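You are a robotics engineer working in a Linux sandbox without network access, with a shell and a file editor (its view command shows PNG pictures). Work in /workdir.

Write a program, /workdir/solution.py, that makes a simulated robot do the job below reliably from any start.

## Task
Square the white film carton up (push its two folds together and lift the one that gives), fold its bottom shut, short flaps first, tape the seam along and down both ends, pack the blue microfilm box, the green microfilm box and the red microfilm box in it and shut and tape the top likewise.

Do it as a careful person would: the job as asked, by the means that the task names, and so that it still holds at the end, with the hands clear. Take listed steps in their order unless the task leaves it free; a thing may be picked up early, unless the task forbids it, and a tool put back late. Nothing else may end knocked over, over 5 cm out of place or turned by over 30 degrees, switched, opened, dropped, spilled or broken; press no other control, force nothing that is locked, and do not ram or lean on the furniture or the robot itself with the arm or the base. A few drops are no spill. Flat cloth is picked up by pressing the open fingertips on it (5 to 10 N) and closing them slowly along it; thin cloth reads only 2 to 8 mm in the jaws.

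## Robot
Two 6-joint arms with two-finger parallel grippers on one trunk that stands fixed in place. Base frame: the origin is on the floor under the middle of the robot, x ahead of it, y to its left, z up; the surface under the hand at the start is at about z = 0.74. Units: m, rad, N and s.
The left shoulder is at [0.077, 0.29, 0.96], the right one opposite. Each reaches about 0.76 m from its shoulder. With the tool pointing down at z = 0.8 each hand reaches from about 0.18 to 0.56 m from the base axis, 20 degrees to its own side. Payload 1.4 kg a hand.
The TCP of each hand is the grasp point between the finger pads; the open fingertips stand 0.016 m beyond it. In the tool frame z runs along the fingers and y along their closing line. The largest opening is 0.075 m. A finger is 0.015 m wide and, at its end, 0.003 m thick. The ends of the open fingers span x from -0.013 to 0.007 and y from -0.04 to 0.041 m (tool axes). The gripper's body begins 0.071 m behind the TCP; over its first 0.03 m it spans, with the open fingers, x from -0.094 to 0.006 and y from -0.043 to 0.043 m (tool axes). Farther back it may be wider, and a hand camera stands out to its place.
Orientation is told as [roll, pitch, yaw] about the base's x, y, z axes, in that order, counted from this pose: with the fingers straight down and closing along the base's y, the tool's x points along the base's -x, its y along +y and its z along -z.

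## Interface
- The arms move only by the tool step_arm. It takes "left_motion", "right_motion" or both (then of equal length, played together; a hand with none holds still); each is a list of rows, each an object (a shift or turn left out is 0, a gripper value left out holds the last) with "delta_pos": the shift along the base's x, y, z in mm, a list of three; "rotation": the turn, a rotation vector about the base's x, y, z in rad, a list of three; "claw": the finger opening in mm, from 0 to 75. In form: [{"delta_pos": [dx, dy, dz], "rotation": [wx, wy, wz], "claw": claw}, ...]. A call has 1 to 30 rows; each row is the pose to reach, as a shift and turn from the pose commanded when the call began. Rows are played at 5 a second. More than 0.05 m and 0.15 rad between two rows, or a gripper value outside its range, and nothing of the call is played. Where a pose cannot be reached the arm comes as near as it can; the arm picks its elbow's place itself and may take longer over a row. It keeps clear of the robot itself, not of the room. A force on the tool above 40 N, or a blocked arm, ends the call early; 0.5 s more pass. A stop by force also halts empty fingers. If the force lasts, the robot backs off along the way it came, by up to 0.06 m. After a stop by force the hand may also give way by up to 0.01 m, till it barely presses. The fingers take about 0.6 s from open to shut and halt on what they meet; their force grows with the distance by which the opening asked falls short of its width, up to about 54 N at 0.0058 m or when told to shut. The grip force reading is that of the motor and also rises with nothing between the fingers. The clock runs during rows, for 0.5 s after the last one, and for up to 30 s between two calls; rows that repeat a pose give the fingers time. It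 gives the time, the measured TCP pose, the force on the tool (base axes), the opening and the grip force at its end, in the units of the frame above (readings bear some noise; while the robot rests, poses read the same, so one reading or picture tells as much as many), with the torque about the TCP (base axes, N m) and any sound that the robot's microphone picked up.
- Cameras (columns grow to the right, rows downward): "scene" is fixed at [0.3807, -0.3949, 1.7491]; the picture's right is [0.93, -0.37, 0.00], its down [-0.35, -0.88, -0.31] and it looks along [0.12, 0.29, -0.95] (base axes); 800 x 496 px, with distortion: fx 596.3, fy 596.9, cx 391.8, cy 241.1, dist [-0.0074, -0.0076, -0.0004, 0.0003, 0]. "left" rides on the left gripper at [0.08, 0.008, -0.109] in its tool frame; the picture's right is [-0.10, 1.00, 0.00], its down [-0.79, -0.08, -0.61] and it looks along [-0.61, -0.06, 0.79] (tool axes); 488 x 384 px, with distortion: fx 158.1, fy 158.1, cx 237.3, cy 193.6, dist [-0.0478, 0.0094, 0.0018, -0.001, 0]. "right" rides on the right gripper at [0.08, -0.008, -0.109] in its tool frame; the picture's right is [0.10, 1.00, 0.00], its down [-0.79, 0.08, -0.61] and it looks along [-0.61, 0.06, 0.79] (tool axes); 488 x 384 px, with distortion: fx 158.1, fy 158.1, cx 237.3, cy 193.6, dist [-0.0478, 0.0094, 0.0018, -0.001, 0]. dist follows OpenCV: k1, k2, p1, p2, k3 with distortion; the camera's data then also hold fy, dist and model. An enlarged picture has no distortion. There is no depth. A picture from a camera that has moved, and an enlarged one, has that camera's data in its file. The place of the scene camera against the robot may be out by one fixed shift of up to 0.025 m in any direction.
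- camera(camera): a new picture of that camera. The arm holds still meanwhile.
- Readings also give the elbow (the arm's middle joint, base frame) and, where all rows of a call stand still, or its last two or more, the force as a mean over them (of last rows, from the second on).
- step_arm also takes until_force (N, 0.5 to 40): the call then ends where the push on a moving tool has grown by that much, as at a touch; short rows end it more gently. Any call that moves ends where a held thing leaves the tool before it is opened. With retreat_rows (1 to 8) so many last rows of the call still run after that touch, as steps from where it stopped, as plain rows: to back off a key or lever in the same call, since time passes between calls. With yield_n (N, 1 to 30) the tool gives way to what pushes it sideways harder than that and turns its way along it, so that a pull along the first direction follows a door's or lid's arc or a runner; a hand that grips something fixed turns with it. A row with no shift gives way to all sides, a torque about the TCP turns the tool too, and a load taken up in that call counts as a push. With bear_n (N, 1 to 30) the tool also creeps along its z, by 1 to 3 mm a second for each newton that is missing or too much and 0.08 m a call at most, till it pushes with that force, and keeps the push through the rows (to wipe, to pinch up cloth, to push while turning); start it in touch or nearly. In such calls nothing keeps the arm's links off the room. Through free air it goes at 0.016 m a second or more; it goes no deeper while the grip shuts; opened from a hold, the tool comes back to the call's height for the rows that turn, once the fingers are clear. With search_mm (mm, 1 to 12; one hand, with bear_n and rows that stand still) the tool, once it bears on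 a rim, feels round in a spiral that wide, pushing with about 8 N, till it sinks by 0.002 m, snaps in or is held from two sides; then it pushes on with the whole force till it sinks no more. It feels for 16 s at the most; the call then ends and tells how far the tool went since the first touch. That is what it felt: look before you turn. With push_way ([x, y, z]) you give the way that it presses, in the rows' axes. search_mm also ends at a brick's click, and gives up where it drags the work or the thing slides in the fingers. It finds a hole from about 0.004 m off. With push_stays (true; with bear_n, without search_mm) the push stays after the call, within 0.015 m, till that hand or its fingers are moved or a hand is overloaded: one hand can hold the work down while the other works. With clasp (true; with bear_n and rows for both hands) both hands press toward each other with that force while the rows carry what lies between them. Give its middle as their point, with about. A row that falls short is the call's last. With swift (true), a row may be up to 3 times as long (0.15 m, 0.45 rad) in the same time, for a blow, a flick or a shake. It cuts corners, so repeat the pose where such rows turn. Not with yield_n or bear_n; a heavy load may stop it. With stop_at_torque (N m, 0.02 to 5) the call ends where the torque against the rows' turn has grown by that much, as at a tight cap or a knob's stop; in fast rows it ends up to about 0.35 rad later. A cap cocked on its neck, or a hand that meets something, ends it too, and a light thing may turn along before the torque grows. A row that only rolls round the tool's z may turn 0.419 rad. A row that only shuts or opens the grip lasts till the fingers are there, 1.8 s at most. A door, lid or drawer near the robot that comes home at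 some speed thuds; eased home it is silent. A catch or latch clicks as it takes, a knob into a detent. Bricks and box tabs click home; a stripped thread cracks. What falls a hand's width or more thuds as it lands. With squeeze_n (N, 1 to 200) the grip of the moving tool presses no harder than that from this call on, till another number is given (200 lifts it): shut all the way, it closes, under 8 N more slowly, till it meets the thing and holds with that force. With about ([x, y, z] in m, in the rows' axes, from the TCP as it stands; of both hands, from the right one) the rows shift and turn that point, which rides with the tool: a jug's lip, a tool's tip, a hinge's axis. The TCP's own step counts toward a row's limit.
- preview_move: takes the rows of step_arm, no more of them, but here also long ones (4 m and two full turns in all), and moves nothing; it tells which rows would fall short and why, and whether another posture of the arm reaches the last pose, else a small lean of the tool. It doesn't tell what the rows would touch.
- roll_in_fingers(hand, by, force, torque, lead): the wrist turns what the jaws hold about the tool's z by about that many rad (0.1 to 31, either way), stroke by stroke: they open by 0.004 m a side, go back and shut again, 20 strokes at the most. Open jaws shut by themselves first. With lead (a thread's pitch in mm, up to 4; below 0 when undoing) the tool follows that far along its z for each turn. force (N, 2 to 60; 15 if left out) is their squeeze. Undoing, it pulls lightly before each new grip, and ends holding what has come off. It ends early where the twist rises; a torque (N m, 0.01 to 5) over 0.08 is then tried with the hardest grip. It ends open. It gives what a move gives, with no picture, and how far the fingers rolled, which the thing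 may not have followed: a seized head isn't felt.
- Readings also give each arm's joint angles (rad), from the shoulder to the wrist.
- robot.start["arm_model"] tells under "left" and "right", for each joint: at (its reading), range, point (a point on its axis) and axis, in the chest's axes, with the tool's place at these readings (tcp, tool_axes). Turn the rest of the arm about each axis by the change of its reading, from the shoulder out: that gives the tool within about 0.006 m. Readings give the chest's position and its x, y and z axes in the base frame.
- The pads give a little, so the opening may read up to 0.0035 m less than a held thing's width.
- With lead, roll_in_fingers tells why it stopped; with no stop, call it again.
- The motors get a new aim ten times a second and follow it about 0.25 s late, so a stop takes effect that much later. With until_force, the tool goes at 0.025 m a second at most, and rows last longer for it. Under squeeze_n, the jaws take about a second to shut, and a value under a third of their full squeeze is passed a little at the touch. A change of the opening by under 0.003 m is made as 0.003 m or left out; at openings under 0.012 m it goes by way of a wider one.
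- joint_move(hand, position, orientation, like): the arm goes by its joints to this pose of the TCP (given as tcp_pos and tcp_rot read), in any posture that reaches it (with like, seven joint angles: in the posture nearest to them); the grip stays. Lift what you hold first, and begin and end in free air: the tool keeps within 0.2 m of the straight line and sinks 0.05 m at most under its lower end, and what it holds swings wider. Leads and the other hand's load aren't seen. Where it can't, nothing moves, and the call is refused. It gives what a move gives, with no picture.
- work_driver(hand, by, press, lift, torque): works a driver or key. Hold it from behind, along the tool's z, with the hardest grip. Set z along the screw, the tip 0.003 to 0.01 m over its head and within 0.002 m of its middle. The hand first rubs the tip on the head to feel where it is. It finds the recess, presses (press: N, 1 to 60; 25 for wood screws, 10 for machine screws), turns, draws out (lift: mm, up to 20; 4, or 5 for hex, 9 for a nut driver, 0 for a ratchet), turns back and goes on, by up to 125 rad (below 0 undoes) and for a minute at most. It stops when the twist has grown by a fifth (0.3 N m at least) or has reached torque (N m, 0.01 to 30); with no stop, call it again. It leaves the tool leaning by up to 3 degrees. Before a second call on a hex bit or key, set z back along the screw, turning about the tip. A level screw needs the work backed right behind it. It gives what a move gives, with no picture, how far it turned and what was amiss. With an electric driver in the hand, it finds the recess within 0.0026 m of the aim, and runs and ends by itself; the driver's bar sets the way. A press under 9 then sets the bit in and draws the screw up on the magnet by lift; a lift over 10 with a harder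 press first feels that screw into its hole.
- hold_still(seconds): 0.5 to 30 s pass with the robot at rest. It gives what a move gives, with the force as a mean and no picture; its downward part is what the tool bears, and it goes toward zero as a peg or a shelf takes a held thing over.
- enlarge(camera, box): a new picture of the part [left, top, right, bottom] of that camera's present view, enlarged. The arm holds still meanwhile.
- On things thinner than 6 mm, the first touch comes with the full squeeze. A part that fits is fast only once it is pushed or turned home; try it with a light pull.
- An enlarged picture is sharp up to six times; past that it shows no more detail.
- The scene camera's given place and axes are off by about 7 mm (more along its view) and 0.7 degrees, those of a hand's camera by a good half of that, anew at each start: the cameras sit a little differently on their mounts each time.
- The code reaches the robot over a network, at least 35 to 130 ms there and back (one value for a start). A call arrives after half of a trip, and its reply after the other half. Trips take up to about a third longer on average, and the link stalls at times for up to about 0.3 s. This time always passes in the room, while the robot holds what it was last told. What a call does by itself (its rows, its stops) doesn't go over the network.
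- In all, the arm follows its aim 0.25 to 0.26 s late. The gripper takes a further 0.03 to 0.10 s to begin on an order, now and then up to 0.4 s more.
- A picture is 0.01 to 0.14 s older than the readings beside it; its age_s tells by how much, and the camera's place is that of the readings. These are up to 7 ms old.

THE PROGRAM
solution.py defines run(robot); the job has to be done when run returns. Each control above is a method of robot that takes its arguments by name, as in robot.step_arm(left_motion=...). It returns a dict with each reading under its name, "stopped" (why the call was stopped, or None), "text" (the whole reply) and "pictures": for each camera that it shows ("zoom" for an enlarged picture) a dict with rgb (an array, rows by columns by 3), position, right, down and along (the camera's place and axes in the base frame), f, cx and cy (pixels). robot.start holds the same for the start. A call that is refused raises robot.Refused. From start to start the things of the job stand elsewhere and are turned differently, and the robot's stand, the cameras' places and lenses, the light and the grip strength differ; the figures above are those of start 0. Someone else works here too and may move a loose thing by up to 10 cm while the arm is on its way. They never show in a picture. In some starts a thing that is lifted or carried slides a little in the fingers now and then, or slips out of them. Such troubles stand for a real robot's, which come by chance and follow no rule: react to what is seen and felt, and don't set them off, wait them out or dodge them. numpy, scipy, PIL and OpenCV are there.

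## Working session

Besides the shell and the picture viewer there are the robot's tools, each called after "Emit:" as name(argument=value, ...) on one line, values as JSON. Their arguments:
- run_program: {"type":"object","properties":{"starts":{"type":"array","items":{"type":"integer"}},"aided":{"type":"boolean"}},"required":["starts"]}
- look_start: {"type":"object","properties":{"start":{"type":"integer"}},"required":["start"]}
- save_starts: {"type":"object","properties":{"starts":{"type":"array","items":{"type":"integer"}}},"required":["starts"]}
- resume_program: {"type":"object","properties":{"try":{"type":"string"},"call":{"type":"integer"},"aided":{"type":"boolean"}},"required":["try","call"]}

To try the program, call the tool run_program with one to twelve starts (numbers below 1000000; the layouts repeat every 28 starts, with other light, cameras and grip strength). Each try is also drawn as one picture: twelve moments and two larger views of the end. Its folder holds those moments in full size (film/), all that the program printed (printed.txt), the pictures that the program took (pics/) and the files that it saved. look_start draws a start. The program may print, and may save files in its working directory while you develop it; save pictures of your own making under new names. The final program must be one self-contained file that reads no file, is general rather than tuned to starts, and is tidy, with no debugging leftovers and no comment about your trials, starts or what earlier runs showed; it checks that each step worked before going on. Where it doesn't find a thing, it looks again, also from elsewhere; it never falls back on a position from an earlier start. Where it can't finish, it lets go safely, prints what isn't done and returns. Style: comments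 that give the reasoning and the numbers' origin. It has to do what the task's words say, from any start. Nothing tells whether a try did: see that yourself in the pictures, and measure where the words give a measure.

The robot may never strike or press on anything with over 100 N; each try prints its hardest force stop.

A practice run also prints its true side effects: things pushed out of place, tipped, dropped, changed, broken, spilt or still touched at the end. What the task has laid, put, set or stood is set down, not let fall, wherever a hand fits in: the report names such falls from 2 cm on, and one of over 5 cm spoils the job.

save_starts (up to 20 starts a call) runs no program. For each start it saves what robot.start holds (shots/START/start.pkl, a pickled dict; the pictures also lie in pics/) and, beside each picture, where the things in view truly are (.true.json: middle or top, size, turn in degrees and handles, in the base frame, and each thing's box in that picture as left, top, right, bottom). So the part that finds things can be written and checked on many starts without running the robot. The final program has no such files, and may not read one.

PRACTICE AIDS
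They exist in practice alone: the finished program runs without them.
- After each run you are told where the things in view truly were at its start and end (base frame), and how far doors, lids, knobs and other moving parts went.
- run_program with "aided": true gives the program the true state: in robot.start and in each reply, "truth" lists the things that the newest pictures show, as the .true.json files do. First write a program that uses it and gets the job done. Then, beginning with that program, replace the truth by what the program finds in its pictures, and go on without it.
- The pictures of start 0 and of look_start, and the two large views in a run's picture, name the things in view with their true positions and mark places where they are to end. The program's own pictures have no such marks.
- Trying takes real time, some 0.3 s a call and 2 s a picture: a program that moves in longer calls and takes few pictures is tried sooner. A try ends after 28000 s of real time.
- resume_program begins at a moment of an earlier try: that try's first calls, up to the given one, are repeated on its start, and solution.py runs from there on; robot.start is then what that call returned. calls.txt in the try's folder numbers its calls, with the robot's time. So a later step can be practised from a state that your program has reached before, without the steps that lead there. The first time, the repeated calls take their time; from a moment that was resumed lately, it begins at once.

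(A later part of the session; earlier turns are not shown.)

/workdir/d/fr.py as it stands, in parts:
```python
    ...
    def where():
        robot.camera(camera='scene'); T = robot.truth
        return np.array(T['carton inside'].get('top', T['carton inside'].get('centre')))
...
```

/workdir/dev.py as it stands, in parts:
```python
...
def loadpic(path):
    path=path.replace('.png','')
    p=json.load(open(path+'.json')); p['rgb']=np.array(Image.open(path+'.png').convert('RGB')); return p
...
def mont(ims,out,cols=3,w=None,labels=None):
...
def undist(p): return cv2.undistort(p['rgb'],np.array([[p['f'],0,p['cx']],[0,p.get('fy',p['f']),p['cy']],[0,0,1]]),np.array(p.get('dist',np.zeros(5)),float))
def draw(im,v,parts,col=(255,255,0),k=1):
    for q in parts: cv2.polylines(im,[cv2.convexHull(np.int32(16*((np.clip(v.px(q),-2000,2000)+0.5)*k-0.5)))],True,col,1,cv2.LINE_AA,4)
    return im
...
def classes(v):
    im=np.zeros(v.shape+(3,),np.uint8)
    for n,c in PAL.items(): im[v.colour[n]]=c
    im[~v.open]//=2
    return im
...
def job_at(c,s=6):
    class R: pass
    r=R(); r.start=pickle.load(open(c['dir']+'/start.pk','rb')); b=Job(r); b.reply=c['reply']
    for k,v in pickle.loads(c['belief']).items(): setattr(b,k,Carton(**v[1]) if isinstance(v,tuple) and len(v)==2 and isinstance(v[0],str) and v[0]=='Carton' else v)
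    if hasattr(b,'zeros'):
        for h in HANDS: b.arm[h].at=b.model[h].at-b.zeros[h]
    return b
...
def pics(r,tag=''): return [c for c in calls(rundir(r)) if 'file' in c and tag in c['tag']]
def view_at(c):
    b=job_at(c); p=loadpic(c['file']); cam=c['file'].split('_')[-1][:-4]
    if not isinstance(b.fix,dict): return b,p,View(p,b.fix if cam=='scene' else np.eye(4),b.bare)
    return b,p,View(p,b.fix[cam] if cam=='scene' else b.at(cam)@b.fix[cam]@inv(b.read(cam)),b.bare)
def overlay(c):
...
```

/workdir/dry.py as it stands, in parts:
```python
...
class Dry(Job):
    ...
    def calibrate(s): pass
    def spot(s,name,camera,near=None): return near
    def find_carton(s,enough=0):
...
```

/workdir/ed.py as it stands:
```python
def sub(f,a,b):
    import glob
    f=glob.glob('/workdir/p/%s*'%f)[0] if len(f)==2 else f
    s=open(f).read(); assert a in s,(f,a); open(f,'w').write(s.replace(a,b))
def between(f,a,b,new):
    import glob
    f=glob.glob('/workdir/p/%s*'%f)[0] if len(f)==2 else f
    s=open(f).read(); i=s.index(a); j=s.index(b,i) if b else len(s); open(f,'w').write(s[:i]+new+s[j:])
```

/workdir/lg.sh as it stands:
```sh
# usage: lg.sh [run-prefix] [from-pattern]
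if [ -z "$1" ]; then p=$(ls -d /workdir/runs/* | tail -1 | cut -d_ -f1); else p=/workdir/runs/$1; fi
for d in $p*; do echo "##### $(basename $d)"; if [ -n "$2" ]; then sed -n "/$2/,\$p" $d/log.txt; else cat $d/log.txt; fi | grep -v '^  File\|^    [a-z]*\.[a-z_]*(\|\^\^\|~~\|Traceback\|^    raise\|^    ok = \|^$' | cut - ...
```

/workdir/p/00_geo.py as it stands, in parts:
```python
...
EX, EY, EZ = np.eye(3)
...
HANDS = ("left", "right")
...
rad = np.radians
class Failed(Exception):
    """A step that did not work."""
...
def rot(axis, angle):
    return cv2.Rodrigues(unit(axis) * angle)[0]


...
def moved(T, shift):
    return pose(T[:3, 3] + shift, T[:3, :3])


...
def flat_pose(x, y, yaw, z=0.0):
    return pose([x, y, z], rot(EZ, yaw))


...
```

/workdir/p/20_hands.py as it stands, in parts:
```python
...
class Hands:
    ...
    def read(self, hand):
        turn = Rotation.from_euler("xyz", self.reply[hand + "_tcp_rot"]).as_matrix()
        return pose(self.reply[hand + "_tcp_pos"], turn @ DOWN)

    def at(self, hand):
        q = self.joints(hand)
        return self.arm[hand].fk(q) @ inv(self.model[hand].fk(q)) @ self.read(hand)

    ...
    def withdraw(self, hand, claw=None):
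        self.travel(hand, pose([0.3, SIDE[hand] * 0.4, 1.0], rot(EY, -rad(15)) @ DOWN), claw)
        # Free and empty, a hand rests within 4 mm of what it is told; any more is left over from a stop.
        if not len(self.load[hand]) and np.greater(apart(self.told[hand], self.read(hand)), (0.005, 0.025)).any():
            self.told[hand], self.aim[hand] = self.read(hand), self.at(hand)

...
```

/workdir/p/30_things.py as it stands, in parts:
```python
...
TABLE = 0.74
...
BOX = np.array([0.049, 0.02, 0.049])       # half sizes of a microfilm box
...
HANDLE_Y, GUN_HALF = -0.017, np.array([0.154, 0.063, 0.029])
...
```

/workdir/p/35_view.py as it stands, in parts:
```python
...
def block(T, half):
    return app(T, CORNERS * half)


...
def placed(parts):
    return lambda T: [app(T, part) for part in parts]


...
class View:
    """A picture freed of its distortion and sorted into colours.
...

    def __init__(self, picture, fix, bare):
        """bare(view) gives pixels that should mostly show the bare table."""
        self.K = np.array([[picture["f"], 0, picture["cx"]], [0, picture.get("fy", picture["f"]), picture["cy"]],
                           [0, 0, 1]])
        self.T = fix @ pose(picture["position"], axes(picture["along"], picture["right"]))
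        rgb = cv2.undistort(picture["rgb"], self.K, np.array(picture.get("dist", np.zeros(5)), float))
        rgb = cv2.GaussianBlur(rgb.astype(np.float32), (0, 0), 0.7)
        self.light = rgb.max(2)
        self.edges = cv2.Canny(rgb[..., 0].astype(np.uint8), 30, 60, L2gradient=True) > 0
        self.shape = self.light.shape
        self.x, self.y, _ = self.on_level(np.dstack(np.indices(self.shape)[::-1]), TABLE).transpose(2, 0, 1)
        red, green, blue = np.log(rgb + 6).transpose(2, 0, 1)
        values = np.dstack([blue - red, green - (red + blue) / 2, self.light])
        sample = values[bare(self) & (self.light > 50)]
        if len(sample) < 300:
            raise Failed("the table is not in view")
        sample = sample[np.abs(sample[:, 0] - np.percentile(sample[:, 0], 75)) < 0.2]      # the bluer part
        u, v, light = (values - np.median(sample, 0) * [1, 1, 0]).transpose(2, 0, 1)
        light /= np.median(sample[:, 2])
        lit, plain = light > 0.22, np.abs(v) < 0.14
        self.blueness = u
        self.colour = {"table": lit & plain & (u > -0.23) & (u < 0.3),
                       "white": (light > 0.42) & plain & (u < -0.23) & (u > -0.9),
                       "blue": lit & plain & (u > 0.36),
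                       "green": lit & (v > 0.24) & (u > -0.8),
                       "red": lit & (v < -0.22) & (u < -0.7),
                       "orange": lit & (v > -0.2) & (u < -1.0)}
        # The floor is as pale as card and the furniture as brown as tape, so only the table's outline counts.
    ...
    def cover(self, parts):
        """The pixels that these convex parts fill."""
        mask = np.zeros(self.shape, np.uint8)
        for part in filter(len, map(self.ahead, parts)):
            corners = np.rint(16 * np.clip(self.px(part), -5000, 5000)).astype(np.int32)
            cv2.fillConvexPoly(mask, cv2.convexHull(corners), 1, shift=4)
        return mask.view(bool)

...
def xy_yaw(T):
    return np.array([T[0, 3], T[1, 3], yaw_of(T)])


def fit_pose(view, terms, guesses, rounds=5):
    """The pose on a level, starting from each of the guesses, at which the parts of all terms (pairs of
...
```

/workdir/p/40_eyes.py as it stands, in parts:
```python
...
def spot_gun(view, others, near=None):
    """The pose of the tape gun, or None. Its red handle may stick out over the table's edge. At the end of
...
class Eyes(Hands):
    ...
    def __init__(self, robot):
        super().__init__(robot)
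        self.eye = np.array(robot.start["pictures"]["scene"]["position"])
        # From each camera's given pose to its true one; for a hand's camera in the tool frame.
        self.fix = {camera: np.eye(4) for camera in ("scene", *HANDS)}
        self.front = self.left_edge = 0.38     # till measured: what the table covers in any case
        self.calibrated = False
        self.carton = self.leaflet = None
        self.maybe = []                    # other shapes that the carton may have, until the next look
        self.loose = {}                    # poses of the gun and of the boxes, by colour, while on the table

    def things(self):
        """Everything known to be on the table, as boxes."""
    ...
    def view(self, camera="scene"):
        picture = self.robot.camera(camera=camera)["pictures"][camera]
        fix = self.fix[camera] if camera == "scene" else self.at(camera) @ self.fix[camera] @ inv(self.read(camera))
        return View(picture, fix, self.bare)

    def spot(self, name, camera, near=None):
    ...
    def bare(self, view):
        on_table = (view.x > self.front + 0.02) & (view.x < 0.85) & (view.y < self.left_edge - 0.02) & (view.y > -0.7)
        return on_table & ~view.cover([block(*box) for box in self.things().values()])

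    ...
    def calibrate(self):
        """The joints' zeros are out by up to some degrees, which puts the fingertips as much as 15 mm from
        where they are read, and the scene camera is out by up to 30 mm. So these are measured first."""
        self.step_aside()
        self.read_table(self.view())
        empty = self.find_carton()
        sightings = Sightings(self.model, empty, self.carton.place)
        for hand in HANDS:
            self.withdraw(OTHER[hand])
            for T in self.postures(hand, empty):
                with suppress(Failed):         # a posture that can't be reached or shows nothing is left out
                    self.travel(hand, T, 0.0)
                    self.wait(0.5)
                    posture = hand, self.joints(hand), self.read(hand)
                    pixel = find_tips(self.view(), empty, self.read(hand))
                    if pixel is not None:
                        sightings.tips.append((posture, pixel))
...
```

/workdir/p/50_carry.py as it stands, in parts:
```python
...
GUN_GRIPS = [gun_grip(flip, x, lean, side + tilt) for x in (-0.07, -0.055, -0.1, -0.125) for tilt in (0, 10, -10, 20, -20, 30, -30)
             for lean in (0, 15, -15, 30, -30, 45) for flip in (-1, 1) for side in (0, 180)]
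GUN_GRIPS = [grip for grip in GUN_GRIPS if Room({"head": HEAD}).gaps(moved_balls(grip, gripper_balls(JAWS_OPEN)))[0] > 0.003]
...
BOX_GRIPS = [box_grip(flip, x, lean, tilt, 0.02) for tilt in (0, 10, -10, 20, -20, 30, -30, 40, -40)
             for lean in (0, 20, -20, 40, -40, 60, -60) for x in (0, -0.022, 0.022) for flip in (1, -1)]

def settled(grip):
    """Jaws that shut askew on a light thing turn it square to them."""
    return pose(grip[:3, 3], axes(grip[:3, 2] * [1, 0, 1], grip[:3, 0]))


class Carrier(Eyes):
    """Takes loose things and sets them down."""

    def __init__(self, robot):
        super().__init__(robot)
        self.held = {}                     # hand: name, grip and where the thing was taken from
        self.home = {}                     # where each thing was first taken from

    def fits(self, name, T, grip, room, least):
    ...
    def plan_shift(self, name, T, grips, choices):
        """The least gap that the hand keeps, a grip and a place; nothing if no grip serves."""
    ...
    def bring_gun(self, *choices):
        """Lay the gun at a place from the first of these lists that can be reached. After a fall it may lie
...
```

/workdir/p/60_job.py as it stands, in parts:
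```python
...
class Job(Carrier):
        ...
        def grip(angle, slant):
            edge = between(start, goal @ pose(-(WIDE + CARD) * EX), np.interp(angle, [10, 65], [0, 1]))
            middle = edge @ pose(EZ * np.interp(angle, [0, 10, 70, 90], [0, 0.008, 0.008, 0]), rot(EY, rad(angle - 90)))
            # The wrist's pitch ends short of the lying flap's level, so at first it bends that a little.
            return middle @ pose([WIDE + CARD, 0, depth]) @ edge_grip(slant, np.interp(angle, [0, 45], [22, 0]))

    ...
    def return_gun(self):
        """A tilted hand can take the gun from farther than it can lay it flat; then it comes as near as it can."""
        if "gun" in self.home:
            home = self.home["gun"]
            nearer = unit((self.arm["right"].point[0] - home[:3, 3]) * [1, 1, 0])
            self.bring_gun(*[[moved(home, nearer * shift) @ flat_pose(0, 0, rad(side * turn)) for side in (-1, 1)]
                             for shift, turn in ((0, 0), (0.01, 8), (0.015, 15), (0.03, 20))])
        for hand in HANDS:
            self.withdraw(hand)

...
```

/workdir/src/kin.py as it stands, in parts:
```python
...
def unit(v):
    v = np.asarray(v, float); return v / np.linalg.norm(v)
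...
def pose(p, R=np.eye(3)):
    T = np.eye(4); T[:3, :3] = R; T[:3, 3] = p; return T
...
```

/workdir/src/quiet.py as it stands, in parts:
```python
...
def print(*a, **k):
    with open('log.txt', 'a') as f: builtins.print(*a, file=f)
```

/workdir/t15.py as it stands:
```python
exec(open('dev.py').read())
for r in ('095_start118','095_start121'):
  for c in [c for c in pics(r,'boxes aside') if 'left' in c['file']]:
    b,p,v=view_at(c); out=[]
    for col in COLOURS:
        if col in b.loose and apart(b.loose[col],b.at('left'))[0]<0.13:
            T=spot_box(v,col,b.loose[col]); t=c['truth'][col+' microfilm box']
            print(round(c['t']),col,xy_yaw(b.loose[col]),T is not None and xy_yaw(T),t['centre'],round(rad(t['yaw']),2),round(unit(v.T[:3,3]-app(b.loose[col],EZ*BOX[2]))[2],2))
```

```bash
cd /workdir && python3 - <<'EOF'
from ed import *
between('40','        T = fit_pose(view, [(body, placed','        top, whole = view.cover(','''        terms = [(body, placed([block(np.eye(4), BOX)])), (np.where(label, 1.5, -1.0).astype(np.float32) - body, labels)]
        T = fit_pose(view, terms[:1 if low else 2], guesses, 4)
''')
EOF
python3 t15.py | cut -c1-70 | sed -n 6,20p
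```

```text
219 red [0.67  0.067 0.371] [0.669 0.075 0.391] [0.665, 0.073, 0.789] 
230 red [ 0.668  0.066 -2.795] [ 0.672  0.066 -2.955] [0.665, 0.073, 0
240 red [ 0.671  0.066 -2.805] [ 0.672  0.066 -2.945] [0.665, 0.073, 0
251 red [0.671 0.067 0.344] [0.671 0.069 0.274] [0.665, 0.073, 0.789] 
262 red [0.67  0.067 0.371] [0.67  0.075 0.391] [0.665, 0.073, 0.789] 
272 red [ 0.668  0.066 -2.795] [ 0.672  0.066 -2.955] [0.665, 0.073, 0
290 red [0.668 0.066 0.344] [0.672 0.069 0.264] [0.665, 0.073, 0.789] 
300 red [0.669 0.067 0.354] [0.67  0.069 0.264] [0.665, 0.073, 0.789] 
311 red [0.67  0.067 0.364] [0.671 0.067 0.224] [0.665, 0.073, 0.789] 
322 red [0.67  0.066 0.374] [0.666 0.075 0.444] [0.665, 0.073, 0.789] 
332 red [0.668 0.066 0.344] [0.671 0.064 0.156] [0.665, 0.073, 0.789] 
343 red [0.67  0.066 0.371] [0.669 0.074 0.391] [0.665, 0.073, 0.789] 
360 red [0.667 0.065 0.344] [0.671 0.065 0.176] [0.665, 0.073, 0.789] 
378 blue [0.418 0.35  1.571] False [0.414, 0.354, 0.789] 1.57 -0.01
378 red [0.523 0.4   1.571] [0.519 0.403 1.571] [0.52, 0.407, 0.789] 1
```

```bash
cd /workdir && python3 - <<'EOF'
exec(open('dev.py').read())
LAY=pickle.load(open('layouts0.pkl','rb'))
K={17:(0.478,-0.42,-2),18:(0.474,-0.601,10),19:(0.496,-0.563,28),20:(0.465,-0.515,15),21:(0.396,-0.611,21),22:(0.519,-0.536,32),1:(0.592,-0.545,21),2:(0.596,-0.623,-17),23:(0.541,-0.468,16),24:(0.38,-0.552,14),25:(0.599,-0.536,5),26:(0.458,-0.518,35),27:(0.475,-0.504,15),0:(0.489,-0.516,5),3:(0.428,-0.475,17),4:(0.396,-0.585,-15),5:(0.374,-0.501,10),6:(0.474,-0.551,10),7:(0.469,-0.496,-5),8:(0.374,-0.601,10),9:(0.563,-0.472,22),10:(0.55,-0.587,37),11:(0.518,-0.627,35),13:(0.63,-0.62,35),12:(0.5,-0.67,35)}
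for n,(x,y,a) in K.items(): LAY[n]['loose']['gun']=flat_pose(x,y,rad(a),TABLE+GUN_HALF[2])
pickle.dump(LAY,open('layouts0.pkl','wb'))
EOF
sed -i "s/def spot(s,name,camera,near=None): return near/def spot(s,name,camera,near=None): return near\n    def find(s,name): raise Failed('find '+name)/" dry.py
(Q=1 OMP_NUM_THREADS=1 python3 dry.py $(seq -s, 0 13) > v/dry1.txt 2>&1 &) ; Q=1 OMP_NUM_THREADS=1 python3 dry.py $(seq -s, 14 27) > v/dry2.txt 2>&1; sleep 20; grep -h "FAILED\|Error\|gun" v/dry1.txt v/dry2.txt; tail -qn1 v/dry1.txt v/dry2.txt
```

```text
1 3 squaring the carton t=147 cpu=1.2 (6, 4) (18, 4) arms 40 {'r:gun': 6} 
10 3 squaring the carton t=154 cpu=1.4 (7, 4) (14, 4) arms 39 {'r:gun': 5} 
18 3 squaring the carton t=144 cpu=1.1 (6, 4) (20, 4) arms 39 {'r:gun': 11} 
13 10 folding the top shut t=786 cpu=2.4 (8, 4) (14, 4) arms 45 {'l:carton': -5, 'r:carton': -17} 
27 10 folding the top shut t=777 cpu=2.7 (6, 4) (14, 4) arms 45 {'l:carton': -5, 'r:carton': -17} 
```

```bash
cd /workdir; cut -d' ' -f1 v/dry1.txt v/dry2.txt | uniq | tr '\n' ' '; grep -c "" v/dry1.txt v/dry2.txt; cat d/run.py; cat sm.sh
```

```text
0 1 2 3 4 5 6 7 8 9 10 11 12 13 14 15 16 17 18 19 20 21 22 23 24 25 26 27 v/dry1.txt:73
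v/dry2.txt:74
def truth_line(robot):
    T = robot.truth; o = ''
    if 'carton' in T:
        t = T['carton']; o += 'C %s yaw %s tilt %s' % (t['centre'], t['yaw'], t['tilt'])
        o += ''.join(' %s=%.0f' % (n.split()[1][:2] + n.split()[2][0], t['now']) for n, t in sorted(T.items()) if 'now' in t and abs(t['now']) > 2.5 and n not in ('carton back wall', 'carton right wall'))
    for n, t in T.items():
        if 'box' in n or 'gun' in n: o += ' | %s %s %.0f%s' % (n[0] if 'box' in n else 'G', t['centre'], t['yaw'], ' TILT %s' % t['tilt'] if t['tilt'] else '')
    return o
def run(robot):
    first = 0
    resumed = robot.start['time_s'] > 1
    if resumed:
        rec = pickle.loads(zlib.decompress(base64.b64decode(RESUME[min(RESUME, key=lambda t: abs(t - robot.start['time_s']))]))); first = rec['step']
        robot.start = {**rec['start'], **robot.start, 'pictures': rec['start']['pictures']}
    robot = Spy(robot); job = Job(robot); robot.job = job
    start = {k: v for k, v in robot.start.items() if k not in ('pictures', 'text', 'truth')}
    start['pictures'] = {'scene': {'position': robot.start['pictures']['scene']['position']}}
    if resumed: restore(job, rec['snapshot'])
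    first = OPT.get('first', first)
    exec(OPT.get('pre', ''))
    f = open('steps.pkl', 'wb')
    for k, (name, step) in enumerate(job.steps()):
        if k < first or k > OPT.get('until', 99): continue
        pickle.dump(dict(step=k, name=name, t=robot.t, snapshot=job.snapshot(), start=start), f); f.flush()
        robot.tag = name; log('== %d %s t=%.0f cpu=%.0f' % (k, name, robot.t, _time.process_time()))
        try:
            ok = job.attempt(name, step) if OPT.get('retry') else (step(), True)[1]
        except Exception:
            log(traceback.format_exc()); ok = False; builtins.print('FAIL', k, name, traceback.format_exc().splitlines()[-1])
        log('   ', truth_line(robot))
        if not ok:
            for c in ('scene', 'left', 'right'): robot.camera(camera=c)
            break
    else:
        k = OPT.get('until', 98) + 1
        pickle.dump(dict(step=k, name='next', t=robot.t, snapshot=job.snapshot(), start=start), f); f.flush()
        builtins.print('ok t=%.0f' % robot.t)
# summary of runs: sm.sh from-number
for d in /workdir/runs/*; do n=$(basename $d | cut -d_ -f1); if [ $n -ge $1 ] && [ $n -le ${2:-999} ]; then echo "##### $(basename $d) $(grep '^==' $d/log.txt | tail -1)"; grep -B0 'TROUBLE\|STOP\|Failed\|Error\|thud\|of reach' $d/log.txt | grep -v '^    raise' | cut -c1-200 | head -${N:-12}; fi; done
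```

```bash
cd /workdir && rm -rf p_bak096 && cp -r p p_bak096 && OPT="{'retry':1}" python3 mk.py && wc -l solution.py
```

```text
2228 solution.py
```

Emit:
run_program(starts=[124,125], aided=true)

```text
start 124: the program ran to its end; ended at 1191 s after 530 calls; force stops 0; side effects: none; picture: runs/096_start124/film.png
truly, at the start (base frame, m): blue microfilm box middle [0.313, 0.127, 0.789], turned 71.0 degrees; white film carton inside top [0.394, -0.129, 0.828], turned -94.0 degrees; green microfilm box middle [0.504, 0.075, 0.789], turned 73.0 degrees; red microfilm box middle [0.3, 0.021, 0.789], turned 179.0 degrees; white film carton front bottom flap middle [0.345, -0.126, 0.742], turned to 0.0 degrees (shut 90.0, open 0.0); white film carton left bottom flap middle [0.351, -0.091, 0.749], turned to 0.0 degrees (shut 90.0, open 0.0); white film carton back bottom flap middle [0.334, -0.295, 0.752], turned to 0.0 degrees (shut 90.0, open 0.0); white film carton left wall middle [0.449, -0.097, 0.749], turned to 2.0 degrees (shut 90.0, open 0.0); white film carton back wall middle [0.435, -0.302, 0.752], turned to 178.0 degrees (shut 90.0, open 0.0); white film carton left top flap middle [0.546, -0.104, 0.749], turned to 0.0 degrees (shut 90.0, open 0.0); white film carton front top flap middle [0.547, -0.139, 0.742], turned to 0.0 degrees (shut 90.0, open 0.0); white film carton back top flap middle [0.536, -0.309, 0.752], turned to 0.0 degrees (shut 90.0, open 0.0)
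truly, at the end (base frame, m): white film carton middle [0.515, -0.159, 0.8], turned -87.0 degrees; red microfilm box middle [0.414, -0.103, 0.796], turned -177.0 degrees; white film carton right top flap middle [0.433, -0.243, 0.854], turned to 90.0 degrees (shut 90.0, open 0.0); white film carton right wall middle [0.436, -0.286, 0.8], turned to 89.7 degrees (shut 90.0, open 0.0); white film carton back top flap middle [0.385, -0.167, 0.858], turned to 90.3 degrees (shut 90.0, open 0.0); white film carton back wall middle [0.342, -0.17, 0.8], turned to 90.3 degrees (shut 90.0, open 0.0); white film carton front top flap middle [0.472, -0.161, 0.858], turned to 90.2 degrees (shut 90.0, open 0.0); white film carton left top flap middle [0.424, -0.086, 0.854], turned to 90.0 degrees (shut 90.0, open 0.0); red tape gun middle [0.476, -0.64, 0.769], turned 15.0 degrees; white film carton left wall middle [0.421, -0.043, 0.8], turned to 89.7 degrees (shut 90.0, open 0.0)
truly, parts that move: white film carton front bottom flap turns from 90 (shut) to 0 (open) degrees: 0 at the start, -1.5 to 90.3 on the way, 90 at the end; white film carton left bottom flap turns from 90 (shut) to 0 (open) degrees: 0 at the start, 0 to 101.2 on the way, 89.8 at the end; white film carton back bottom flap turns from 90 (shut) to 0 (open) degrees: 0 at the start, -11.7 to 90.3 on the way, 90 at the end; white film carton left wall turns from 90 (shut) to 0 (open) degrees: 2 at the start, 2 to 134.6 on the way, 89.7 at the end; white film carton back wall turns from 90 (shut) to 0 (open) degrees: 178 at the start, 45.4 to 178 on the way, 90.3 at the end; white film carton left top flap turns from 90 (shut) to 0 (open) degrees: 0 at the start, -0.1 to 95.4 on the way, 90 at the end; white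 film carton front top flap turns from 90 (shut) to 0 (open) degrees: 0 at the start, -14.6 to 90.3 on the way, 90.2 at the end; white film carton back top flap turns from 90 (shut) to 0 (open) degrees: 0 at the start, 0 to 90.3 on the way, 90.3 at the end
ok t=1191

start 125: the program ran to its end; ended at 1270 s after 623 calls; force stops 0; side effects: none; picture: runs/096_start125/film.png
truly, at the start (base frame, m): blue microfilm box middle [0.422, 0.045, 0.789], turned -108.0 degrees; white film carton inside top [0.423, -0.189, 0.828], turned -75.0 degrees; green microfilm box middle [0.566, 0.087, 0.789], turned -91.0 degrees; red microfilm box middle [0.665, 0.041, 0.789], turned -72.0 degrees; white film carton left bottom flap middle [0.37, -0.167, 0.749], turned to 0.0 degrees (shut 90.0, open 0.0); white film carton front bottom flap middle [0.375, -0.202, 0.742], turned to 0.0 degrees (shut 90.0, open 0.0); white film carton left wall middle [0.464, -0.142, 0.749], turned to 2.0 degrees (shut 90.0, open 0.0); white film carton back bottom flap middle [0.419, -0.366, 0.752], turned to 0.0 degrees (shut 90.0, open 0.0); white film carton left top flap middle [0.559, -0.117, 0.749], turned to 0.0 degrees (shut 90.0, open 0.0); white film carton front top flap middle [0.571, -0.15, 0.742], turned to 0.0 degrees (shut 90.0, open 0.0); white film carton back wall middle [0.517, -0.34, 0.752], turned to 178.0 degrees (shut 90.0, open 0.0); white film carton back top flap middle [0.615, -0.314, 0.752], turned to 0.0 degrees (shut 90.0, open 0.0)
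truly, at the end (base frame, m): white film carton middle [0.528, -0.175, 0.8], turned -89.0 degrees; red tape gun middle [0.378, -0.66, 0.769], turned 33.0 degrees
truly, parts that move: white film carton left bottom flap turns from 90 (shut) to 0 (open) degrees: 0 at the start, 0 to 102 on the way, 89.7 at the end; white film carton front bottom flap turns from 90 (shut) to 0 (open) degrees: 0 at the start, -1.4 to 90.3 on the way, 90 at the end; white film carton left wall turns from 90 (shut) to 0 (open) degrees: 2 at the start, 2 to 134.3 on the way, 89.5 at the end; white film carton back bottom flap turns from 90 (shut) to 0 (open) degrees: 0 at the start, -14.3 to 90.3 on the way, 90 at the end; white film carton left top flap turns from 90 (shut) to 0 (open) degrees: 0 at the start, 0 to 95.1 on the way, 90 at the end; white film carton front top flap turns from 90 (shut) to 0 (open) degrees: 0 at the start, -14.1 to 90.3 on the way, 90.1 at the end; white film carton back wall turns from 90 (shut) to 0 (open) degrees: 178 at the start, 45.7 to 178 on the way, 90.5 at the end; white film carton back top flap turns from 90 (shut) to 0 (open) degrees: 0 at the start, 0 to 90.3 on the way, 90.3 at the end
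Trouble with putting the tape gun back: the tape gun could not be gripped.
Trouble with putting the tape gun back: the tape gun could not be gripped.
Trouble with putting the tape gun back: the tape gun could not be gripped.
Trouble with putting the tape gun back: the tape gun could not be gripped.
```

```bash
cd /workdir && sh lg.sh 096_start125 "== 12" | head -30; sh lg.sh 096_start125 "== 1 " | head -12; sh lg.sh 096_start124 "== 1 " | head -8;  sh lg.sh 096_start124 "== 12" | head -12
```

```text
##### 096_start125
== 12 putting the tape gun back t=1182 cpu=43
    take gun [ 0.396 -0.651  0.604] False
      side 1.0 [0.92 0.87] [ 0.396 -0.651  0.625]
      side -1.0 [-0.    0.77] [ 0.32  -0.71  -2.436]
    take gun [ 0.396 -0.651  0.625] False
      side 1.0 [0.92 0.88] [ 0.396 -0.651  0.625]
      side -1.0 [-0.    0.77] [ 0.318 -0.711 -2.436]
    take gun [ 0.396 -0.651  0.625] False
      side 1.0 [0.93 0.88] [ 0.396 -0.651  0.625]
      side -1.0 [-0.    0.77] [ 0.32  -0.71  -2.436]
    take gun [ 0.396 -0.651  0.625] False
      side 1.0 [0.92 0.88] [ 0.396 -0.651  0.625]
      side -1.0 [-0.    0.77] [ 0.32  -0.711 -2.436]
    take gun [ 0.396 -0.651  0.625] False
      side 1.0 [0.92 0.88] [ 0.396 -0.651  0.625]
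      side -1.0 [-0.    0.77] [ 0.318 -0.71  -2.436]
    take gun [ 0.396 -0.651  0.625] False
    TROUBLE putting the tape gun back the tape gun could not be gripped
    carton [ 0.447 -0.167  0.047] 90.0 True 0.71 0.0
      side 1.0 [0.92 0.88] [ 0.396 -0.651  0.625]
      side -1.0 [0.   0.85] [ 0.249 -0.763 -2.476]
    take gun [ 0.396 -0.651  0.625] False
      side 1.0 [0.92 0.87] [ 0.396 -0.651  0.625]
      side -1.0 [-0.    0.76] [ 0.32  -0.71  -2.436]
    take gun [ 0.396 -0.651  0.625] False
      side 1.0 [0.92 0.88] [ 0.396 -0.651  0.625]
      side -1.0 [-0.    0.77] [ 0.318 -0.711 -2.436]
    take gun [ 0.396 -0.651  0.625] False
      side 1.0 [0.92 0.88] [ 0.396 -0.651  0.625]
##### 096_start125
== 1 moving the tape gun aside t=121 cpu=20
      side 1.0 [0.63 0.93] [ 0.677 -0.602  0.24 ]
    take gun [ 0.663 -0.598  0.303] [ 0.677 -0.602  0.24 ]
    width 0.0218
      side 1.0 [0.54 0.79] [ 0.413 -0.65   0.524]
    set gun [ 0.408 -0.65   0.524] [ 0.413 -0.65   0.524]
    C [0.473, -0.176, 0.742] yaw -75.0 tilt 0 | b [0.422, 0.045, 0.789] -108 | g [0.566, 0.087, 0.789] -91 | r [0.665, 0.041, 0.789] -72 | G [0.379, -0.661, 0.769] 32
== 2 moving the boxes aside t=155 cpu=20
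    take green [0.567 0.1   1.571] [0.564 0.102 1.587]
    width 0.0393
    set green [0.376 0.35  1.571] [0.377 0.352 1.568]
##### 096_start124
== 1 moving the tape gun aside t=150 cpu=20
      side 1.0 [0.72 0.96] [ 0.468 -0.647  0.233]
    take gun [ 0.467 -0.648  0.233] [ 0.468 -0.647  0.233]
    width 0.0218
      side 1.0 [0.61 0.95] [ 0.358 -0.67   0.524]
    set gun [ 0.36  -0.67   0.524] [ 0.358 -0.67   0.524]
    C [0.446, -0.132, 0.742] yaw -94.0 tilt 0 | b [0.313, 0.127, 0.789] 71 | g [0.504, 0.075, 0.789] 73 | r [0.3, 0.021, 0.789] 179 | G [0.369, -0.666, 0.769] 30
##### 096_start124
== 12 putting the tape gun back t=1162 cpu=44
      side 1.0 [0.61 0.97] [ 0.357 -0.668  0.553]
    take gun [ 0.351 -0.672  0.553] [ 0.357 -0.668  0.553]
    width 0.0218
      side 1.0 [0.7  0.98] [ 0.469 -0.648  0.233]
    set gun [ 0.468 -0.647  0.233] [ 0.469 -0.648  0.233]
    C [0.515, -0.159, 0.8] yaw -87.0 tilt 90 bab=90 bat=90 frb=90 frt=90 leb=90 let=90 lew=90 rib=90 rit=90 | b [0.42, -0.227, 0.796] -176 | g [0.415, -0.164, 0.792] -177 | r [0.414, -0.103, 0.796] -177 | G [0.476, -0.64, 0.769] 15
```

```bash
cd /workdir && cat > t14.py <<'EOF'
exec(open('dev.py').read())
P=[c for c in pics('096_start125','gun back') if 'right' in c['file']]
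ims=[]
for c in P[:2]:
    p=loadpic(c['file'])
    b=job_at(c); print(b.at('right'), b.front, b.left_edge, c['truth']['red tape gun'])
    try:
        b,p,v=view_at(c); im=undist(p); draw(im,v,[block(*x) for k,x in b.things().items() if k[:3] in('gun',)]); ims+=[im,classes(v)]
    except Failed as e: ims+=[undist(p)]; print(e)
mont(ims,'a.jpg',4,400)
EOF
python3 t14.py
```

```text
[[ 0.574  0.492  0.655  0.252]
 [ 0.695 -0.715 -0.073 -0.73 ]
 [ 0.432  0.497 -0.752  0.825]
 [ 0.     0.     0.     1.   ]] 0.34788838956223495 0.41561057220163267 {'name': 'red tape gun', 'centre': [0.378, -0.66, 0.769], 'size': [0.307, 0.125, 0.058], 'yaw': 33.0, 'tilt': 0, 'foot_top_z': [0.74, 0.798], 'handles': [[0.309, -0.725, 0.769]]}
the table is not in view
[[ 0.56   0.504  0.658  0.254]
 [ 0.707 -0.704 -0.063 -0.733]
 [ 0.432  0.5   -0.751  0.825]
 [ 0.     0.     0.     1.   ]] 0.34788838956223495 0.41561057220163267 {'name': 'red tape gun', 'centre': [0.378, -0.66, 0.769], 'size': [0.307, 0.125, 0.058], 'yaw': 33.0, 'tilt': 0, 'foot_top_z': [0.74, 0.798], 'handles': [[0.309, -0.725, 0.769]]}
the table is not in view
```

View /workdir/v/a.jpg

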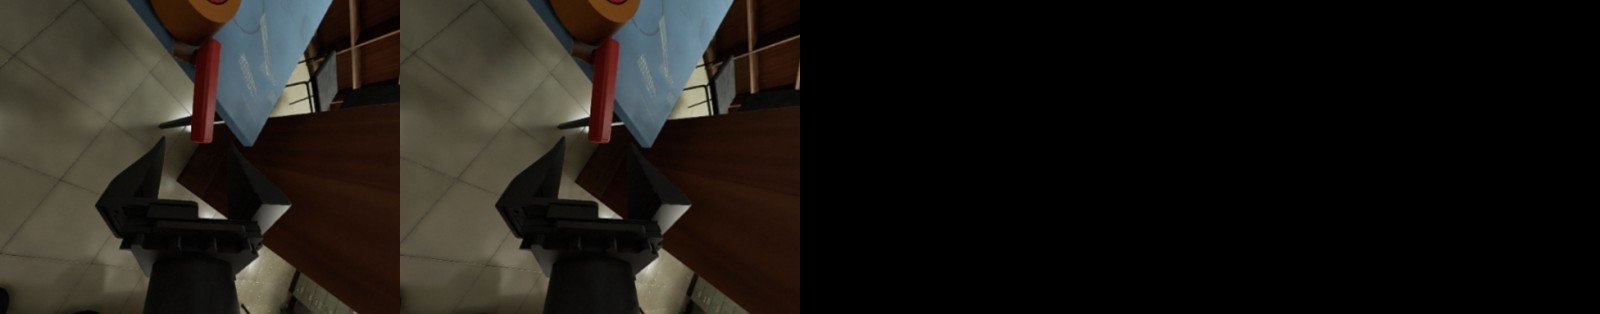

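```bash
cd /workdir && python3 - <<'EOF'
from ed import *
sub('35','''    def __init__(self, picture, fix, bare):
        """bare(view) gives pixels that should mostly show the bare table."""
''','''    def __init__(self, picture, fix, bare, tint=None):
        """bare(view) gives pixels that should mostly show the bare table. If these are few, tint stands in:
        the table's colour in that camera's last picture."""
''')
between('35','        if len(sample) < 300:','        lit, plain =','''        if len(sample) > (300 if tint is None else 3000):
            tint = np.median(sample[np.abs(sample[:, 0] - np.percentile(sample[:, 0], 75)) < 0.2], 0)      # the bluer part
        if tint is None:
            raise Failed("the table is not in view")
        self.tint = tint
        u, v, light = ((values - tint * [1, 1, 0]) / [1, 1, tint[2]]).transpose(2, 0, 1)
''')
sub('40','''        return View(picture, fix, self.bare)
''','''        view = View(picture, fix, self.bare, self.tint.get(camera))
        self.tint[camera] = view.tint
        return view
''')
sub('40','''        self.front = self.left_edge = 0.38''','''        self.tint = {}
        self.front = self.left_edge = 0.38''')
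sub('40','& (view.y > -0.7)','& (view.y > -0.74)')
between('50','def settled(grip):','class Carrier','''def settled(grip):
    """Jaws that shut askew on a light thing roll it square to them, about its length."""
    return pose(grip[:3, 3], rot(EX, -math.atan(grip[2, 1] / grip[1, 1])) @ grip[:3, :3])


''')
between('60','            self.bring_gun(*[[moved(home','        for hand in HANDS:\n            self.withdraw(hand)','''
            def near(shift, turn):
                return [moved(home, nearer * shift) @ flat_pose(0, 0, rad(side * turn)) for side in (-1, 1)]

            self.bring_gun([home] + near(0.008, 6), near(0.015, 15), near(0.03, 20))
''')
EOF
sed -i "s/b.at(cam)@b.fix\[cam\]@inv(b.read(cam)),b.bare)/b.at(cam)@b.fix[cam]@inv(b.read(cam)),b.bare,b.tint.get(cam))/" dev.py
cat >> t14.py <<'EOF'
c=P[0]; b,p,v=view_at(c); print(b.bare(v).sum()); print(xy_yaw(spot_gun(v,[],b.loose['gun'])))
b.reply=c['reply']; home=b.home['gun']; nearer = unit((b.arm["right"].point[0] - home[:3, 3]) * [1, 1, 0])
def near(shift, turn): return [moved(home, nearer * shift) @ flat_pose(0, 0, rad(side * turn)) for side in (-1, 1)]
l,g,pl=b.plan_shift('gun',b.loose['gun'],GUN_GRIPS,[[home]+near(0.008,6),near(0.015,15),near(0.03,20)]); print(g,xy_yaw(pl),xy_yaw(home))
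for g in (BOX_GRIPS[45],BOX_GRIPS[150],GUN_GRIPS[40],GUN_GRIPS[45]): print(g[:3,1:3].T.ravel(),settled(g)[:3,1:3].T.ravel())
EOF
python3 t14.py | tail -12
```

```text
 [ 0.     0.     0.     1.   ]] 0.34788838956223495 0.41561057220163267 {'name': 'red tape gun', 'centre': [0.378, -0.66, 0.769], 'size': [0.307, 0.125, 0.058], 'yaw': 33.0, 'tilt': 0, 'foot_top_z': [0.74, 0.798], 'handles': [[0.309, -0.725, 0.769]]}
1885
      side 1.0 [0.51 0.92] [ 0.404 -0.651  0.643]
[ 0.404 -0.651  0.643]
[[-0.707  0.     0.707 -0.069]
 [-0.123  0.985 -0.123 -0.017]
 [-0.696 -0.174 -0.696 -0.001]
 [ 0.     0.     0.     1.   ]] [ 0.669 -0.598  0.142] [ 0.676 -0.601  0.246]
[ 0.     0.985  0.174  0.     0.174 -0.985] [ 0.  1.  0.  0. -0. -1.]
[ 0.    -0.94  -0.342 -0.643  0.262 -0.72 ] [ 0.    -1.     0.    -0.643 -0.    -0.766]
[ 0.    -0.985  0.174  0.259 -0.168 -0.951] [ 0.    -1.     0.     0.259 -0.    -0.966]
[ 0.    -0.985  0.174  0.5    0.15   0.853] [ 0.    -1.     0.     0.5    0.     0.866]
```

```bash
cd /workdir && OPT="{'retry':1}" RES="096_start125 12" python3 mk.py
```

```text
resume 096_start125 call 522 putting the tape gun back 1181.7 1181.7
```

Emit:
resume_program(try="096_start125", call=522, aided=true)

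```text
start 125: the program ran to its end; ended at 1212 s after 14 calls; force stops 0; side effects: none; picture: runs/097_start125/film.png
truly, at the start (base frame, m): blue microfilm box middle [0.422, 0.045, 0.789], turned -108.0 degrees; white film carton inside top [0.423, -0.189, 0.828], turned -75.0 degrees; green microfilm box middle [0.566, 0.087, 0.789], turned -91.0 degrees; red microfilm box middle [0.665, 0.041, 0.789], turned -72.0 degrees; white film carton left bottom flap middle [0.37, -0.167, 0.749], turned to 0.0 degrees (shut 90.0, open 0.0); white film carton front bottom flap middle [0.375, -0.202, 0.742], turned to 0.0 degrees (shut 90.0, open 0.0); white film carton left wall middle [0.464, -0.142, 0.749], turned to 2.0 degrees (shut 90.0, open 0.0); white film carton back bottom flap middle [0.419, -0.366, 0.752], turned to 0.0 degrees (shut 90.0, open 0.0); white film carton left top flap middle [0.559, -0.117, 0.749], turned to 0.0 degrees (shut 90.0, open 0.0); white film carton front top flap middle [0.571, -0.15, 0.742], turned to 0.0 degrees (shut 90.0, open 0.0); white film carton back wall middle [0.517, -0.34, 0.752], turned to 178.0 degrees (shut 90.0, open 0.0); white film carton back top flap middle [0.615, -0.314, 0.752], turned to 0.0 degrees (shut 90.0, open 0.0)
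truly, at the end (base frame, m): white film carton middle [0.528, -0.175, 0.8], turned -89.0 degrees; blue microfilm box middle [0.431, -0.242, 0.796], turned 1.0 degrees; white film carton inside top [0.442, -0.177, 0.748], turned -89.0 degrees; green microfilm box middle [0.428, -0.179, 0.792], turned 1.0 degrees; white film carton right top flap middle [0.443, -0.256, 0.854], turned to 90.0 degrees (shut 90.0, open 0.0); white film carton right wall middle [0.444, -0.299, 0.8], turned to 89.5 degrees (shut 90.0, open 0.0); white film carton back top flap middle [0.398, -0.179, 0.858], turned to 90.3 degrees (shut 90.0, open 0.0); white film carton back wall middle [0.355, -0.18, 0.8], turned to 90.5 degrees (shut 90.0, open 0.0); white film carton front top flap middle [0.485, -0.176, 0.858], turned to 90.1 degrees (shut 90.0, open 0.0); white film carton back bottom flap middle [0.398, -0.179, 0.742], turned to 90.0 degrees (shut 90.0, open 0.0); white film carton left top flap middle [0.44, -0.099, 0.854], turned to 90.0 degrees (shut 90.0, open 0.0); white film carton front bottom flap middle [0.485, -0.176, 0.742], turned to 90.0 degrees (shut 90.0, open 0.0); white film carton left bottom flap middle [0.44, -0.099, 0.745], turned to 89.7 degrees (shut 90.0, open 0.0); white film carton left wall middle [0.438, -0.056, 0.8], turned to 89.5 degrees (shut 90.0, open 0.0)
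truly, parts that move: white film carton left bottom flap turns from 90 (shut) to 0 (open) degrees: 0 at the start, 0 to 102 on the way, 89.7 at the end; white film carton front bottom flap turns from 90 (shut) to 0 (open) degrees: 0 at the start, -1.4 to 90.3 on the way, 90 at the end; white film carton left wall turns from 90 (shut) to 0 (open) degrees: 2 at the start, 2 to 134.3 on the way, 89.5 at the end; white film carton back bottom flap turns from 90 (shut) to 0 (open) degrees: 0 at the start, -14.3 to 90.3 on the way, 90 at the end; white film carton left top flap turns from 90 (shut) to 0 (open) degrees: 0 at the start, 0 to 95.1 on the way, 90 at the end; white film carton front top flap turns from 90 (shut) to 0 (open) degrees: 0 at the start, -14.1 to 90.3 on the way, 90.1 at the end; white film carton back wall turns from 90 (shut) to 0 (open) degrees: 178 at the start, 45.7 to 178 on the way, 90.5 at the end; white film carton back top flap turns from 90 (shut) to 0 (open) degrees: 0 at the start, 0 to 90.3 on the way, 90.3 at the end
ok t=1212
```

```bash
cd /workdir; cat runs/097_start125/log.txt | cut -c1-260; cat p/00_geo.py p/55_tape.py p/37_fit.py
```

```text
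== 12 putting the tape gun back t=1182 cpu=1
      side 1.0 [0.66 0.74] [ 0.404 -0.646  0.604]
    take gun [ 0.396 -0.651  0.604] [ 0.404 -0.646  0.604]
    width 0.0218
      side 1.0 [0.68 0.97] [ 0.67  -0.592  0.16 ]
    set gun [ 0.669 -0.598  0.142] [ 0.67  -0.592  0.16 ]
     | b [0.431, -0.242, 0.796] 1 | g [0.428, -0.179, 0.792] 1 | r [0.426, -0.118, 0.796] 1 | G [0.641, -0.609, 0.769] 7
import math
import re
from contextlib import suppress
from dataclasses import dataclass, replace
import cv2
import numpy as np
from scipy.optimize import least_squares
from scipy.spatial.transform import Rotation

EX, EY, EZ = np.eye(3)
DOWN = np.diag([-1.0, 1.0, -1.0])          # tool axes at roll = pitch = yaw = 0
HANDS = ("left", "right")
SIDE = {"left": 1.0, "right": -1.0}        # sign of y on each hand's own side
OTHER = {"left": "right", "right": "left"}
TIP = np.array([0.0, 0.0, 0.016])          # fingertips in the tool frame
rad = np.radians


class Failed(Exception):
    """A step that did not work."""


# ---------------------------------------------------------------- geometry

def unit(v):
    v = np.asarray(v, float)
    return v / np.linalg.norm(v)


def rot(axis, angle):
    return cv2.Rodrigues(unit(axis) * angle)[0]


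def rotvec(R):
    return Rotation.from_matrix(R).as_rotvec()


def pose(p, R=np.eye(3)):
    T = np.eye(4)
    T[:3, :3], T[:3, 3] = R, p
    return T


def inv(T):
    return pose(-T[:3, :3].T @ T[:3, 3], T[:3, :3].T)


def app(T, points):
    return np.asarray(points, float) @ T[:3, :3].T + T[:3, 3]


def axes(z, x):
    """The rotation whose z is as given and whose x is as near to the given one as can be."""
    z = unit(z)
    x = unit(np.asarray(x, float) - z * np.dot(x, z))
    return np.column_stack([x, np.cross(z, x), z])


def tip_pose(p, R, tip=TIP):
    """The tool pose that brings the tool's point `tip` to p."""
    return pose(np.asarray(p, float) - R @ np.asarray(tip, float), R)


def moved(T, shift):
    return pose(T[:3, 3] + shift, T[:3, :3])


def raised(T, height):
    return moved(T, EZ * height)


def backed(T, distance):
    return moved(T, -T[:3, 2] * distance)


def between(A, B, f):
    turn = rotvec(B[:3, :3] @ A[:3, :3].T)
    return pose(A[:3, 3] + f * (B[:3, 3] - A[:3, 3]), cv2.Rodrigues(turn * f)[0] @ A[:3, :3])


def apart(A, B):
    """Distance and angle between two poses."""
    cosine = (np.trace(A[:3, :3].T @ B[:3, :3]) - 1) / 2
    return np.linalg.norm(A[:3, 3] - B[:3, 3]), math.acos(min(1.0, max(-1.0, cosine)))


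def close_to(A, B, distance, degrees):
    return np.less(apart(A, B), (distance, rad(degrees))).all()


def wrap(angle, period=2 * np.pi):
    return (angle + period / 2) % period - period / 2


def flat_pose(x, y, yaw, z=0.0):
    return pose([x, y, z], rot(EZ, yaw))


def yaw_of(T):
    return math.atan2(T[1, 0], T[0, 0])




# ---------------------------------------------------------------- taping

ROLLER_FORCE = 6                           # N; the tape takes from about 3 N on
IN_HAND = app(inv(TAPING_GRIP), ROLLER)
# The tape is heard to come off the roll once every 20 mm: that makes 3 times for a tail and 12 for the seam.
TAIL, SEAM = 3, 12


class Taper:
    """Leads the gun's roller over the shut carton. Points are y, z and the gun's lean, in the frame of the
    carton's top; `out` is the normal of a face. At the end of its long lever the roller is up to 10 mm
    from where it is read, so the faces are felt for, and the way along them is counted by ear."""

    def __init__(self, hands, top):
        self.hands, self.top = hands, top
        self.offset = 0.004 * EX           # where the roller is read, less where it truly is; it sags toward the robot
        self.rips = 0

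    def tool(self, point, shift=0.0):
        return self.top @ moved(gun_at(*point), self.offset + shift) @ TAPING_GRIP

    def aim(self, point, out=EZ, lift=0.0, force=0.0):
        return self.hands.pushing("right", self.tool(point, out * lift), -force * self.top[:3, :3] @ out, IN_HAND)

    def height(self, point, out):
        """How far the roller stands off the face, as that is thought to lie."""
        return np.dot(out, app(inv(self.top) @ self.hands.at("right"), IN_HAND) - self.offset - (0, *point[:2]))

    def lead(self, *aims):
        self.hands.move("right", list(aims), step=0.005, turn=0.05, rest=1)
        self.hands.check_grip("right")
        if "snap" in self.hands.heard and self.rips < TAIL:        # it had caught on the other seam's tail
            self.rips = 0
        self.rips += "rip" in self.hands.heard
        log("      roller", (1e3 * (app(inv(self.top) @ self.hands.at("right"), IN_HAND) - self.offset)).round(), (1e3 * self.offset).round(), self.hands.heard, dev_roller(self) if self.hands.heard and self.rips % 3 == 0 else "")  #D

    def feel(self, point, out, start=0.016):
        """Come down on a face till the roller stays behind its aim. In free air it trails by 4 mm at most."""
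        for lift in np.arange(start, -0.035, -0.005):
            self.lead(self.aim(point, out, lift))
            height = self.height(point, out)
            if height > lift + 0.007:
                self.offset += out * height
                log("    felt", dev_roller(self))  #D
                return
        raise Failed("the roller does not meet the carton")

    def press(self, point, out):
        """Roll on to a point. False if the roller has gone over an edge."""
        self.lead(self.aim(point, out, 0, ROLLER_FORCE))
        if self.height(point, out) < -0.006 and abs(point[0]) > 0.08 and point[1] > -0.025:
            return False
        self.offset += out * self.height(point, out)
        return True

    def lay(self, points, out, total):
        """Roll through the points, less than 20 mm apart, till the tape has been heard so often in all.
        Returns the point reached."""
        k = last = 0
        shifts = [0.012, -0.024, 0.034, -0.044]
        while k < len(points) and self.rips < total:
            before = self.rips
            if not self.press(points[k], out):
                if k > 1 or not shifts:
                    break
                # It has slipped off backward, so it is set down again a little farther on.
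                self.lead(self.aim(points[0], out, 0.012))
                self.offset += 0.007 * unit([0, *np.subtract(points[1], points[0])[:2]])
                self.lead(self.aim(points[0], out, 0.012), self.aim(points[0], out))
                k, shifts = -1, shifts[:-1]
            elif self.rips > before:
                last = k
            elif math.dist(points[k][:2], points[last][:2]) > 0.038:
                if not shifts:
                    break
                # The tape only takes within 13 mm of the seam: go back, and try to one side, then the other.
                self.lead(self.aim(points[k], out), self.aim(points[k], out, 0.012))
                self.offset[0] += shifts.pop(0)
                self.lead(self.aim(points[last], out, 0.012), self.aim(points[last], out))
                k = last - 1
            k += 1
        if self.rips < total:
            raise Failed("the tape has not taken all along")
        return points[min(max(k, 1), len(points)) - 1]


# ---------------------------------------------------------------- calibration

# How far each unknown may be out: the scene camera's place and axes, the flat carton's place, and for
# each arm the zeros of its joints and its camera's place and axes. These are the maker's figures.
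SPREADS = np.r_[[0.015] * 3, [rad(0.5)] * 3, 0.1, 0.1, 0.3,
                np.tile(np.r_[rad([1.5, 1, 1, 2.5, 2.5, 3]), [0.003] * 3, [rad(0.3)] * 3], 2)]
SHEET = np.array([WALL + FLAP, LONG + WIDE + 0.002, 0.011])        # the flat carton: half sizes and thickness


def nudge(p):
    return pose(p[:3], cv2.Rodrigues(p[3:])[0])


class Sightings:
    """Pictures of the flat carton's outline from all three cameras, and of the fingertips from the scene
    camera, in many postures. Together they tell the errors of the cameras and of the joints' readings."""

    def __init__(self, arms, scene, place):
        self.arms, self.scene, self.sheet = arms, scene, place @ pose([0, -WIDE, SHEET[2]])
        self.outlines, self.tips = [], []
        self.add_outline(scene, None)

    def add_outline(self, view, posture):
        """posture is None for the scene camera, else the hand, its joint angles and its tool's pose."""
        card = grown(grown(view.colour["white"], -3), 4)
        pixels = np.argwhere(view.edges & card & ~grown(card, -4) & grown(view.colour["table"], 7))[:, ::-1]
        rays = np.c_[(pixels - view.K[:2, 2]) / view.K[[0, 1], [0, 1]], np.ones(len(pixels))]
        rays = rays[np.abs(self.off_outline(view.T, rays, self.sheet)) < (0.25 if posture else 0.01)]
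        self.outlines.append((posture, view.T, view.K[0, 0], rays[::len(rays) // 250 + 1]))

    @staticmethod
    def off_outline(eye, rays, sheet):
        """By what angle each ray passes outside the carton's outline; large for rays that come in flat."""
        eye = inv(sheet) @ eye
        rays = rays @ eye[:3, :3].T
        way = rays * eye[2, 3] / np.maximum(-rays[:, 2:], 0.01)
        points, length = eye[:2, 3] + way[:, :2], np.linalg.norm(way, axis=1)
        beyond = np.abs(points) - SHEET[:2]
        beyond[:, 0] += CARD * (points[:, 1] > LONG - WIDE)        # the short flaps end a little sooner
        across = np.where(beyond[:, 0] > beyond[:, 1], way[:, 0], way[:, 1])
        return np.where(length < 2.5 * eye[2, 3], beyond.max(1) * eye[2, 3] / np.hypot(across, eye[2, 3]) / length, 1.0)

    def unpack(self, x):
        """The scene camera's correction, the carton's top, and each arm's zeros and camera correction."""
        p = x * SPREADS
        return (self.scene.T @ nudge(p[:6]) @ inv(self.scene.T), self.sheet @ flat_pose(*p[6:9]),
                dict(zip(HANDS, (p[9:15], p[21:27]))), dict(zip(HANDS, (nudge(p[15:21]), nudge(p[27:33])))))

    def misfits(self, x):
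        """In pixels: one array for each picture of the outline, and one for the fingertips."""
        fix, sheet, zeros, mounts = self.unpack(x)

        def tool(hand, q, T):
            return self.arms[hand].fk(q + zeros[hand]) @ inv(self.arms[hand].fk(q)) @ T

        outlines = [f * self.off_outline(tool(*at) @ mounts[at[0]] @ inv(at[2]) @ eye if at else fix @ eye, rays, sheet)
                    for at, eye, f, rays in self.outlines]
        return outlines, np.array([self.scene.px(app(inv(fix) @ tool(*at), TIP)) - pixel for at, pixel in self.tips])

    def solve(self):
        """The fingertips alone give the start; then stray edges are shut out in rounds. An outline has much
        the same error all along a side, so its pixels count little each."""
        x = np.zeros(len(SPREADS))
        for gate in (0.01, 20, 10, 5, 2.5):
            used = [np.abs(misfit) < gate for misfit in self.misfits(x)[0]]
            used[0][:] = True

            def weighed(x):
                outlines, tips = self.misfits(x)
                rims = np.concatenate([misfit[use] for misfit, use in zip(outlines, used)])
                soft = max(gate / 3, 0.8)
                return np.r_[0.3 * soft * np.arcsinh(rims / soft), 1.5 * np.arcsinh(tips.ravel() / 1.5), x]

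            x = least_squares(weighed, x, max_nfev=8).x
        return x
```

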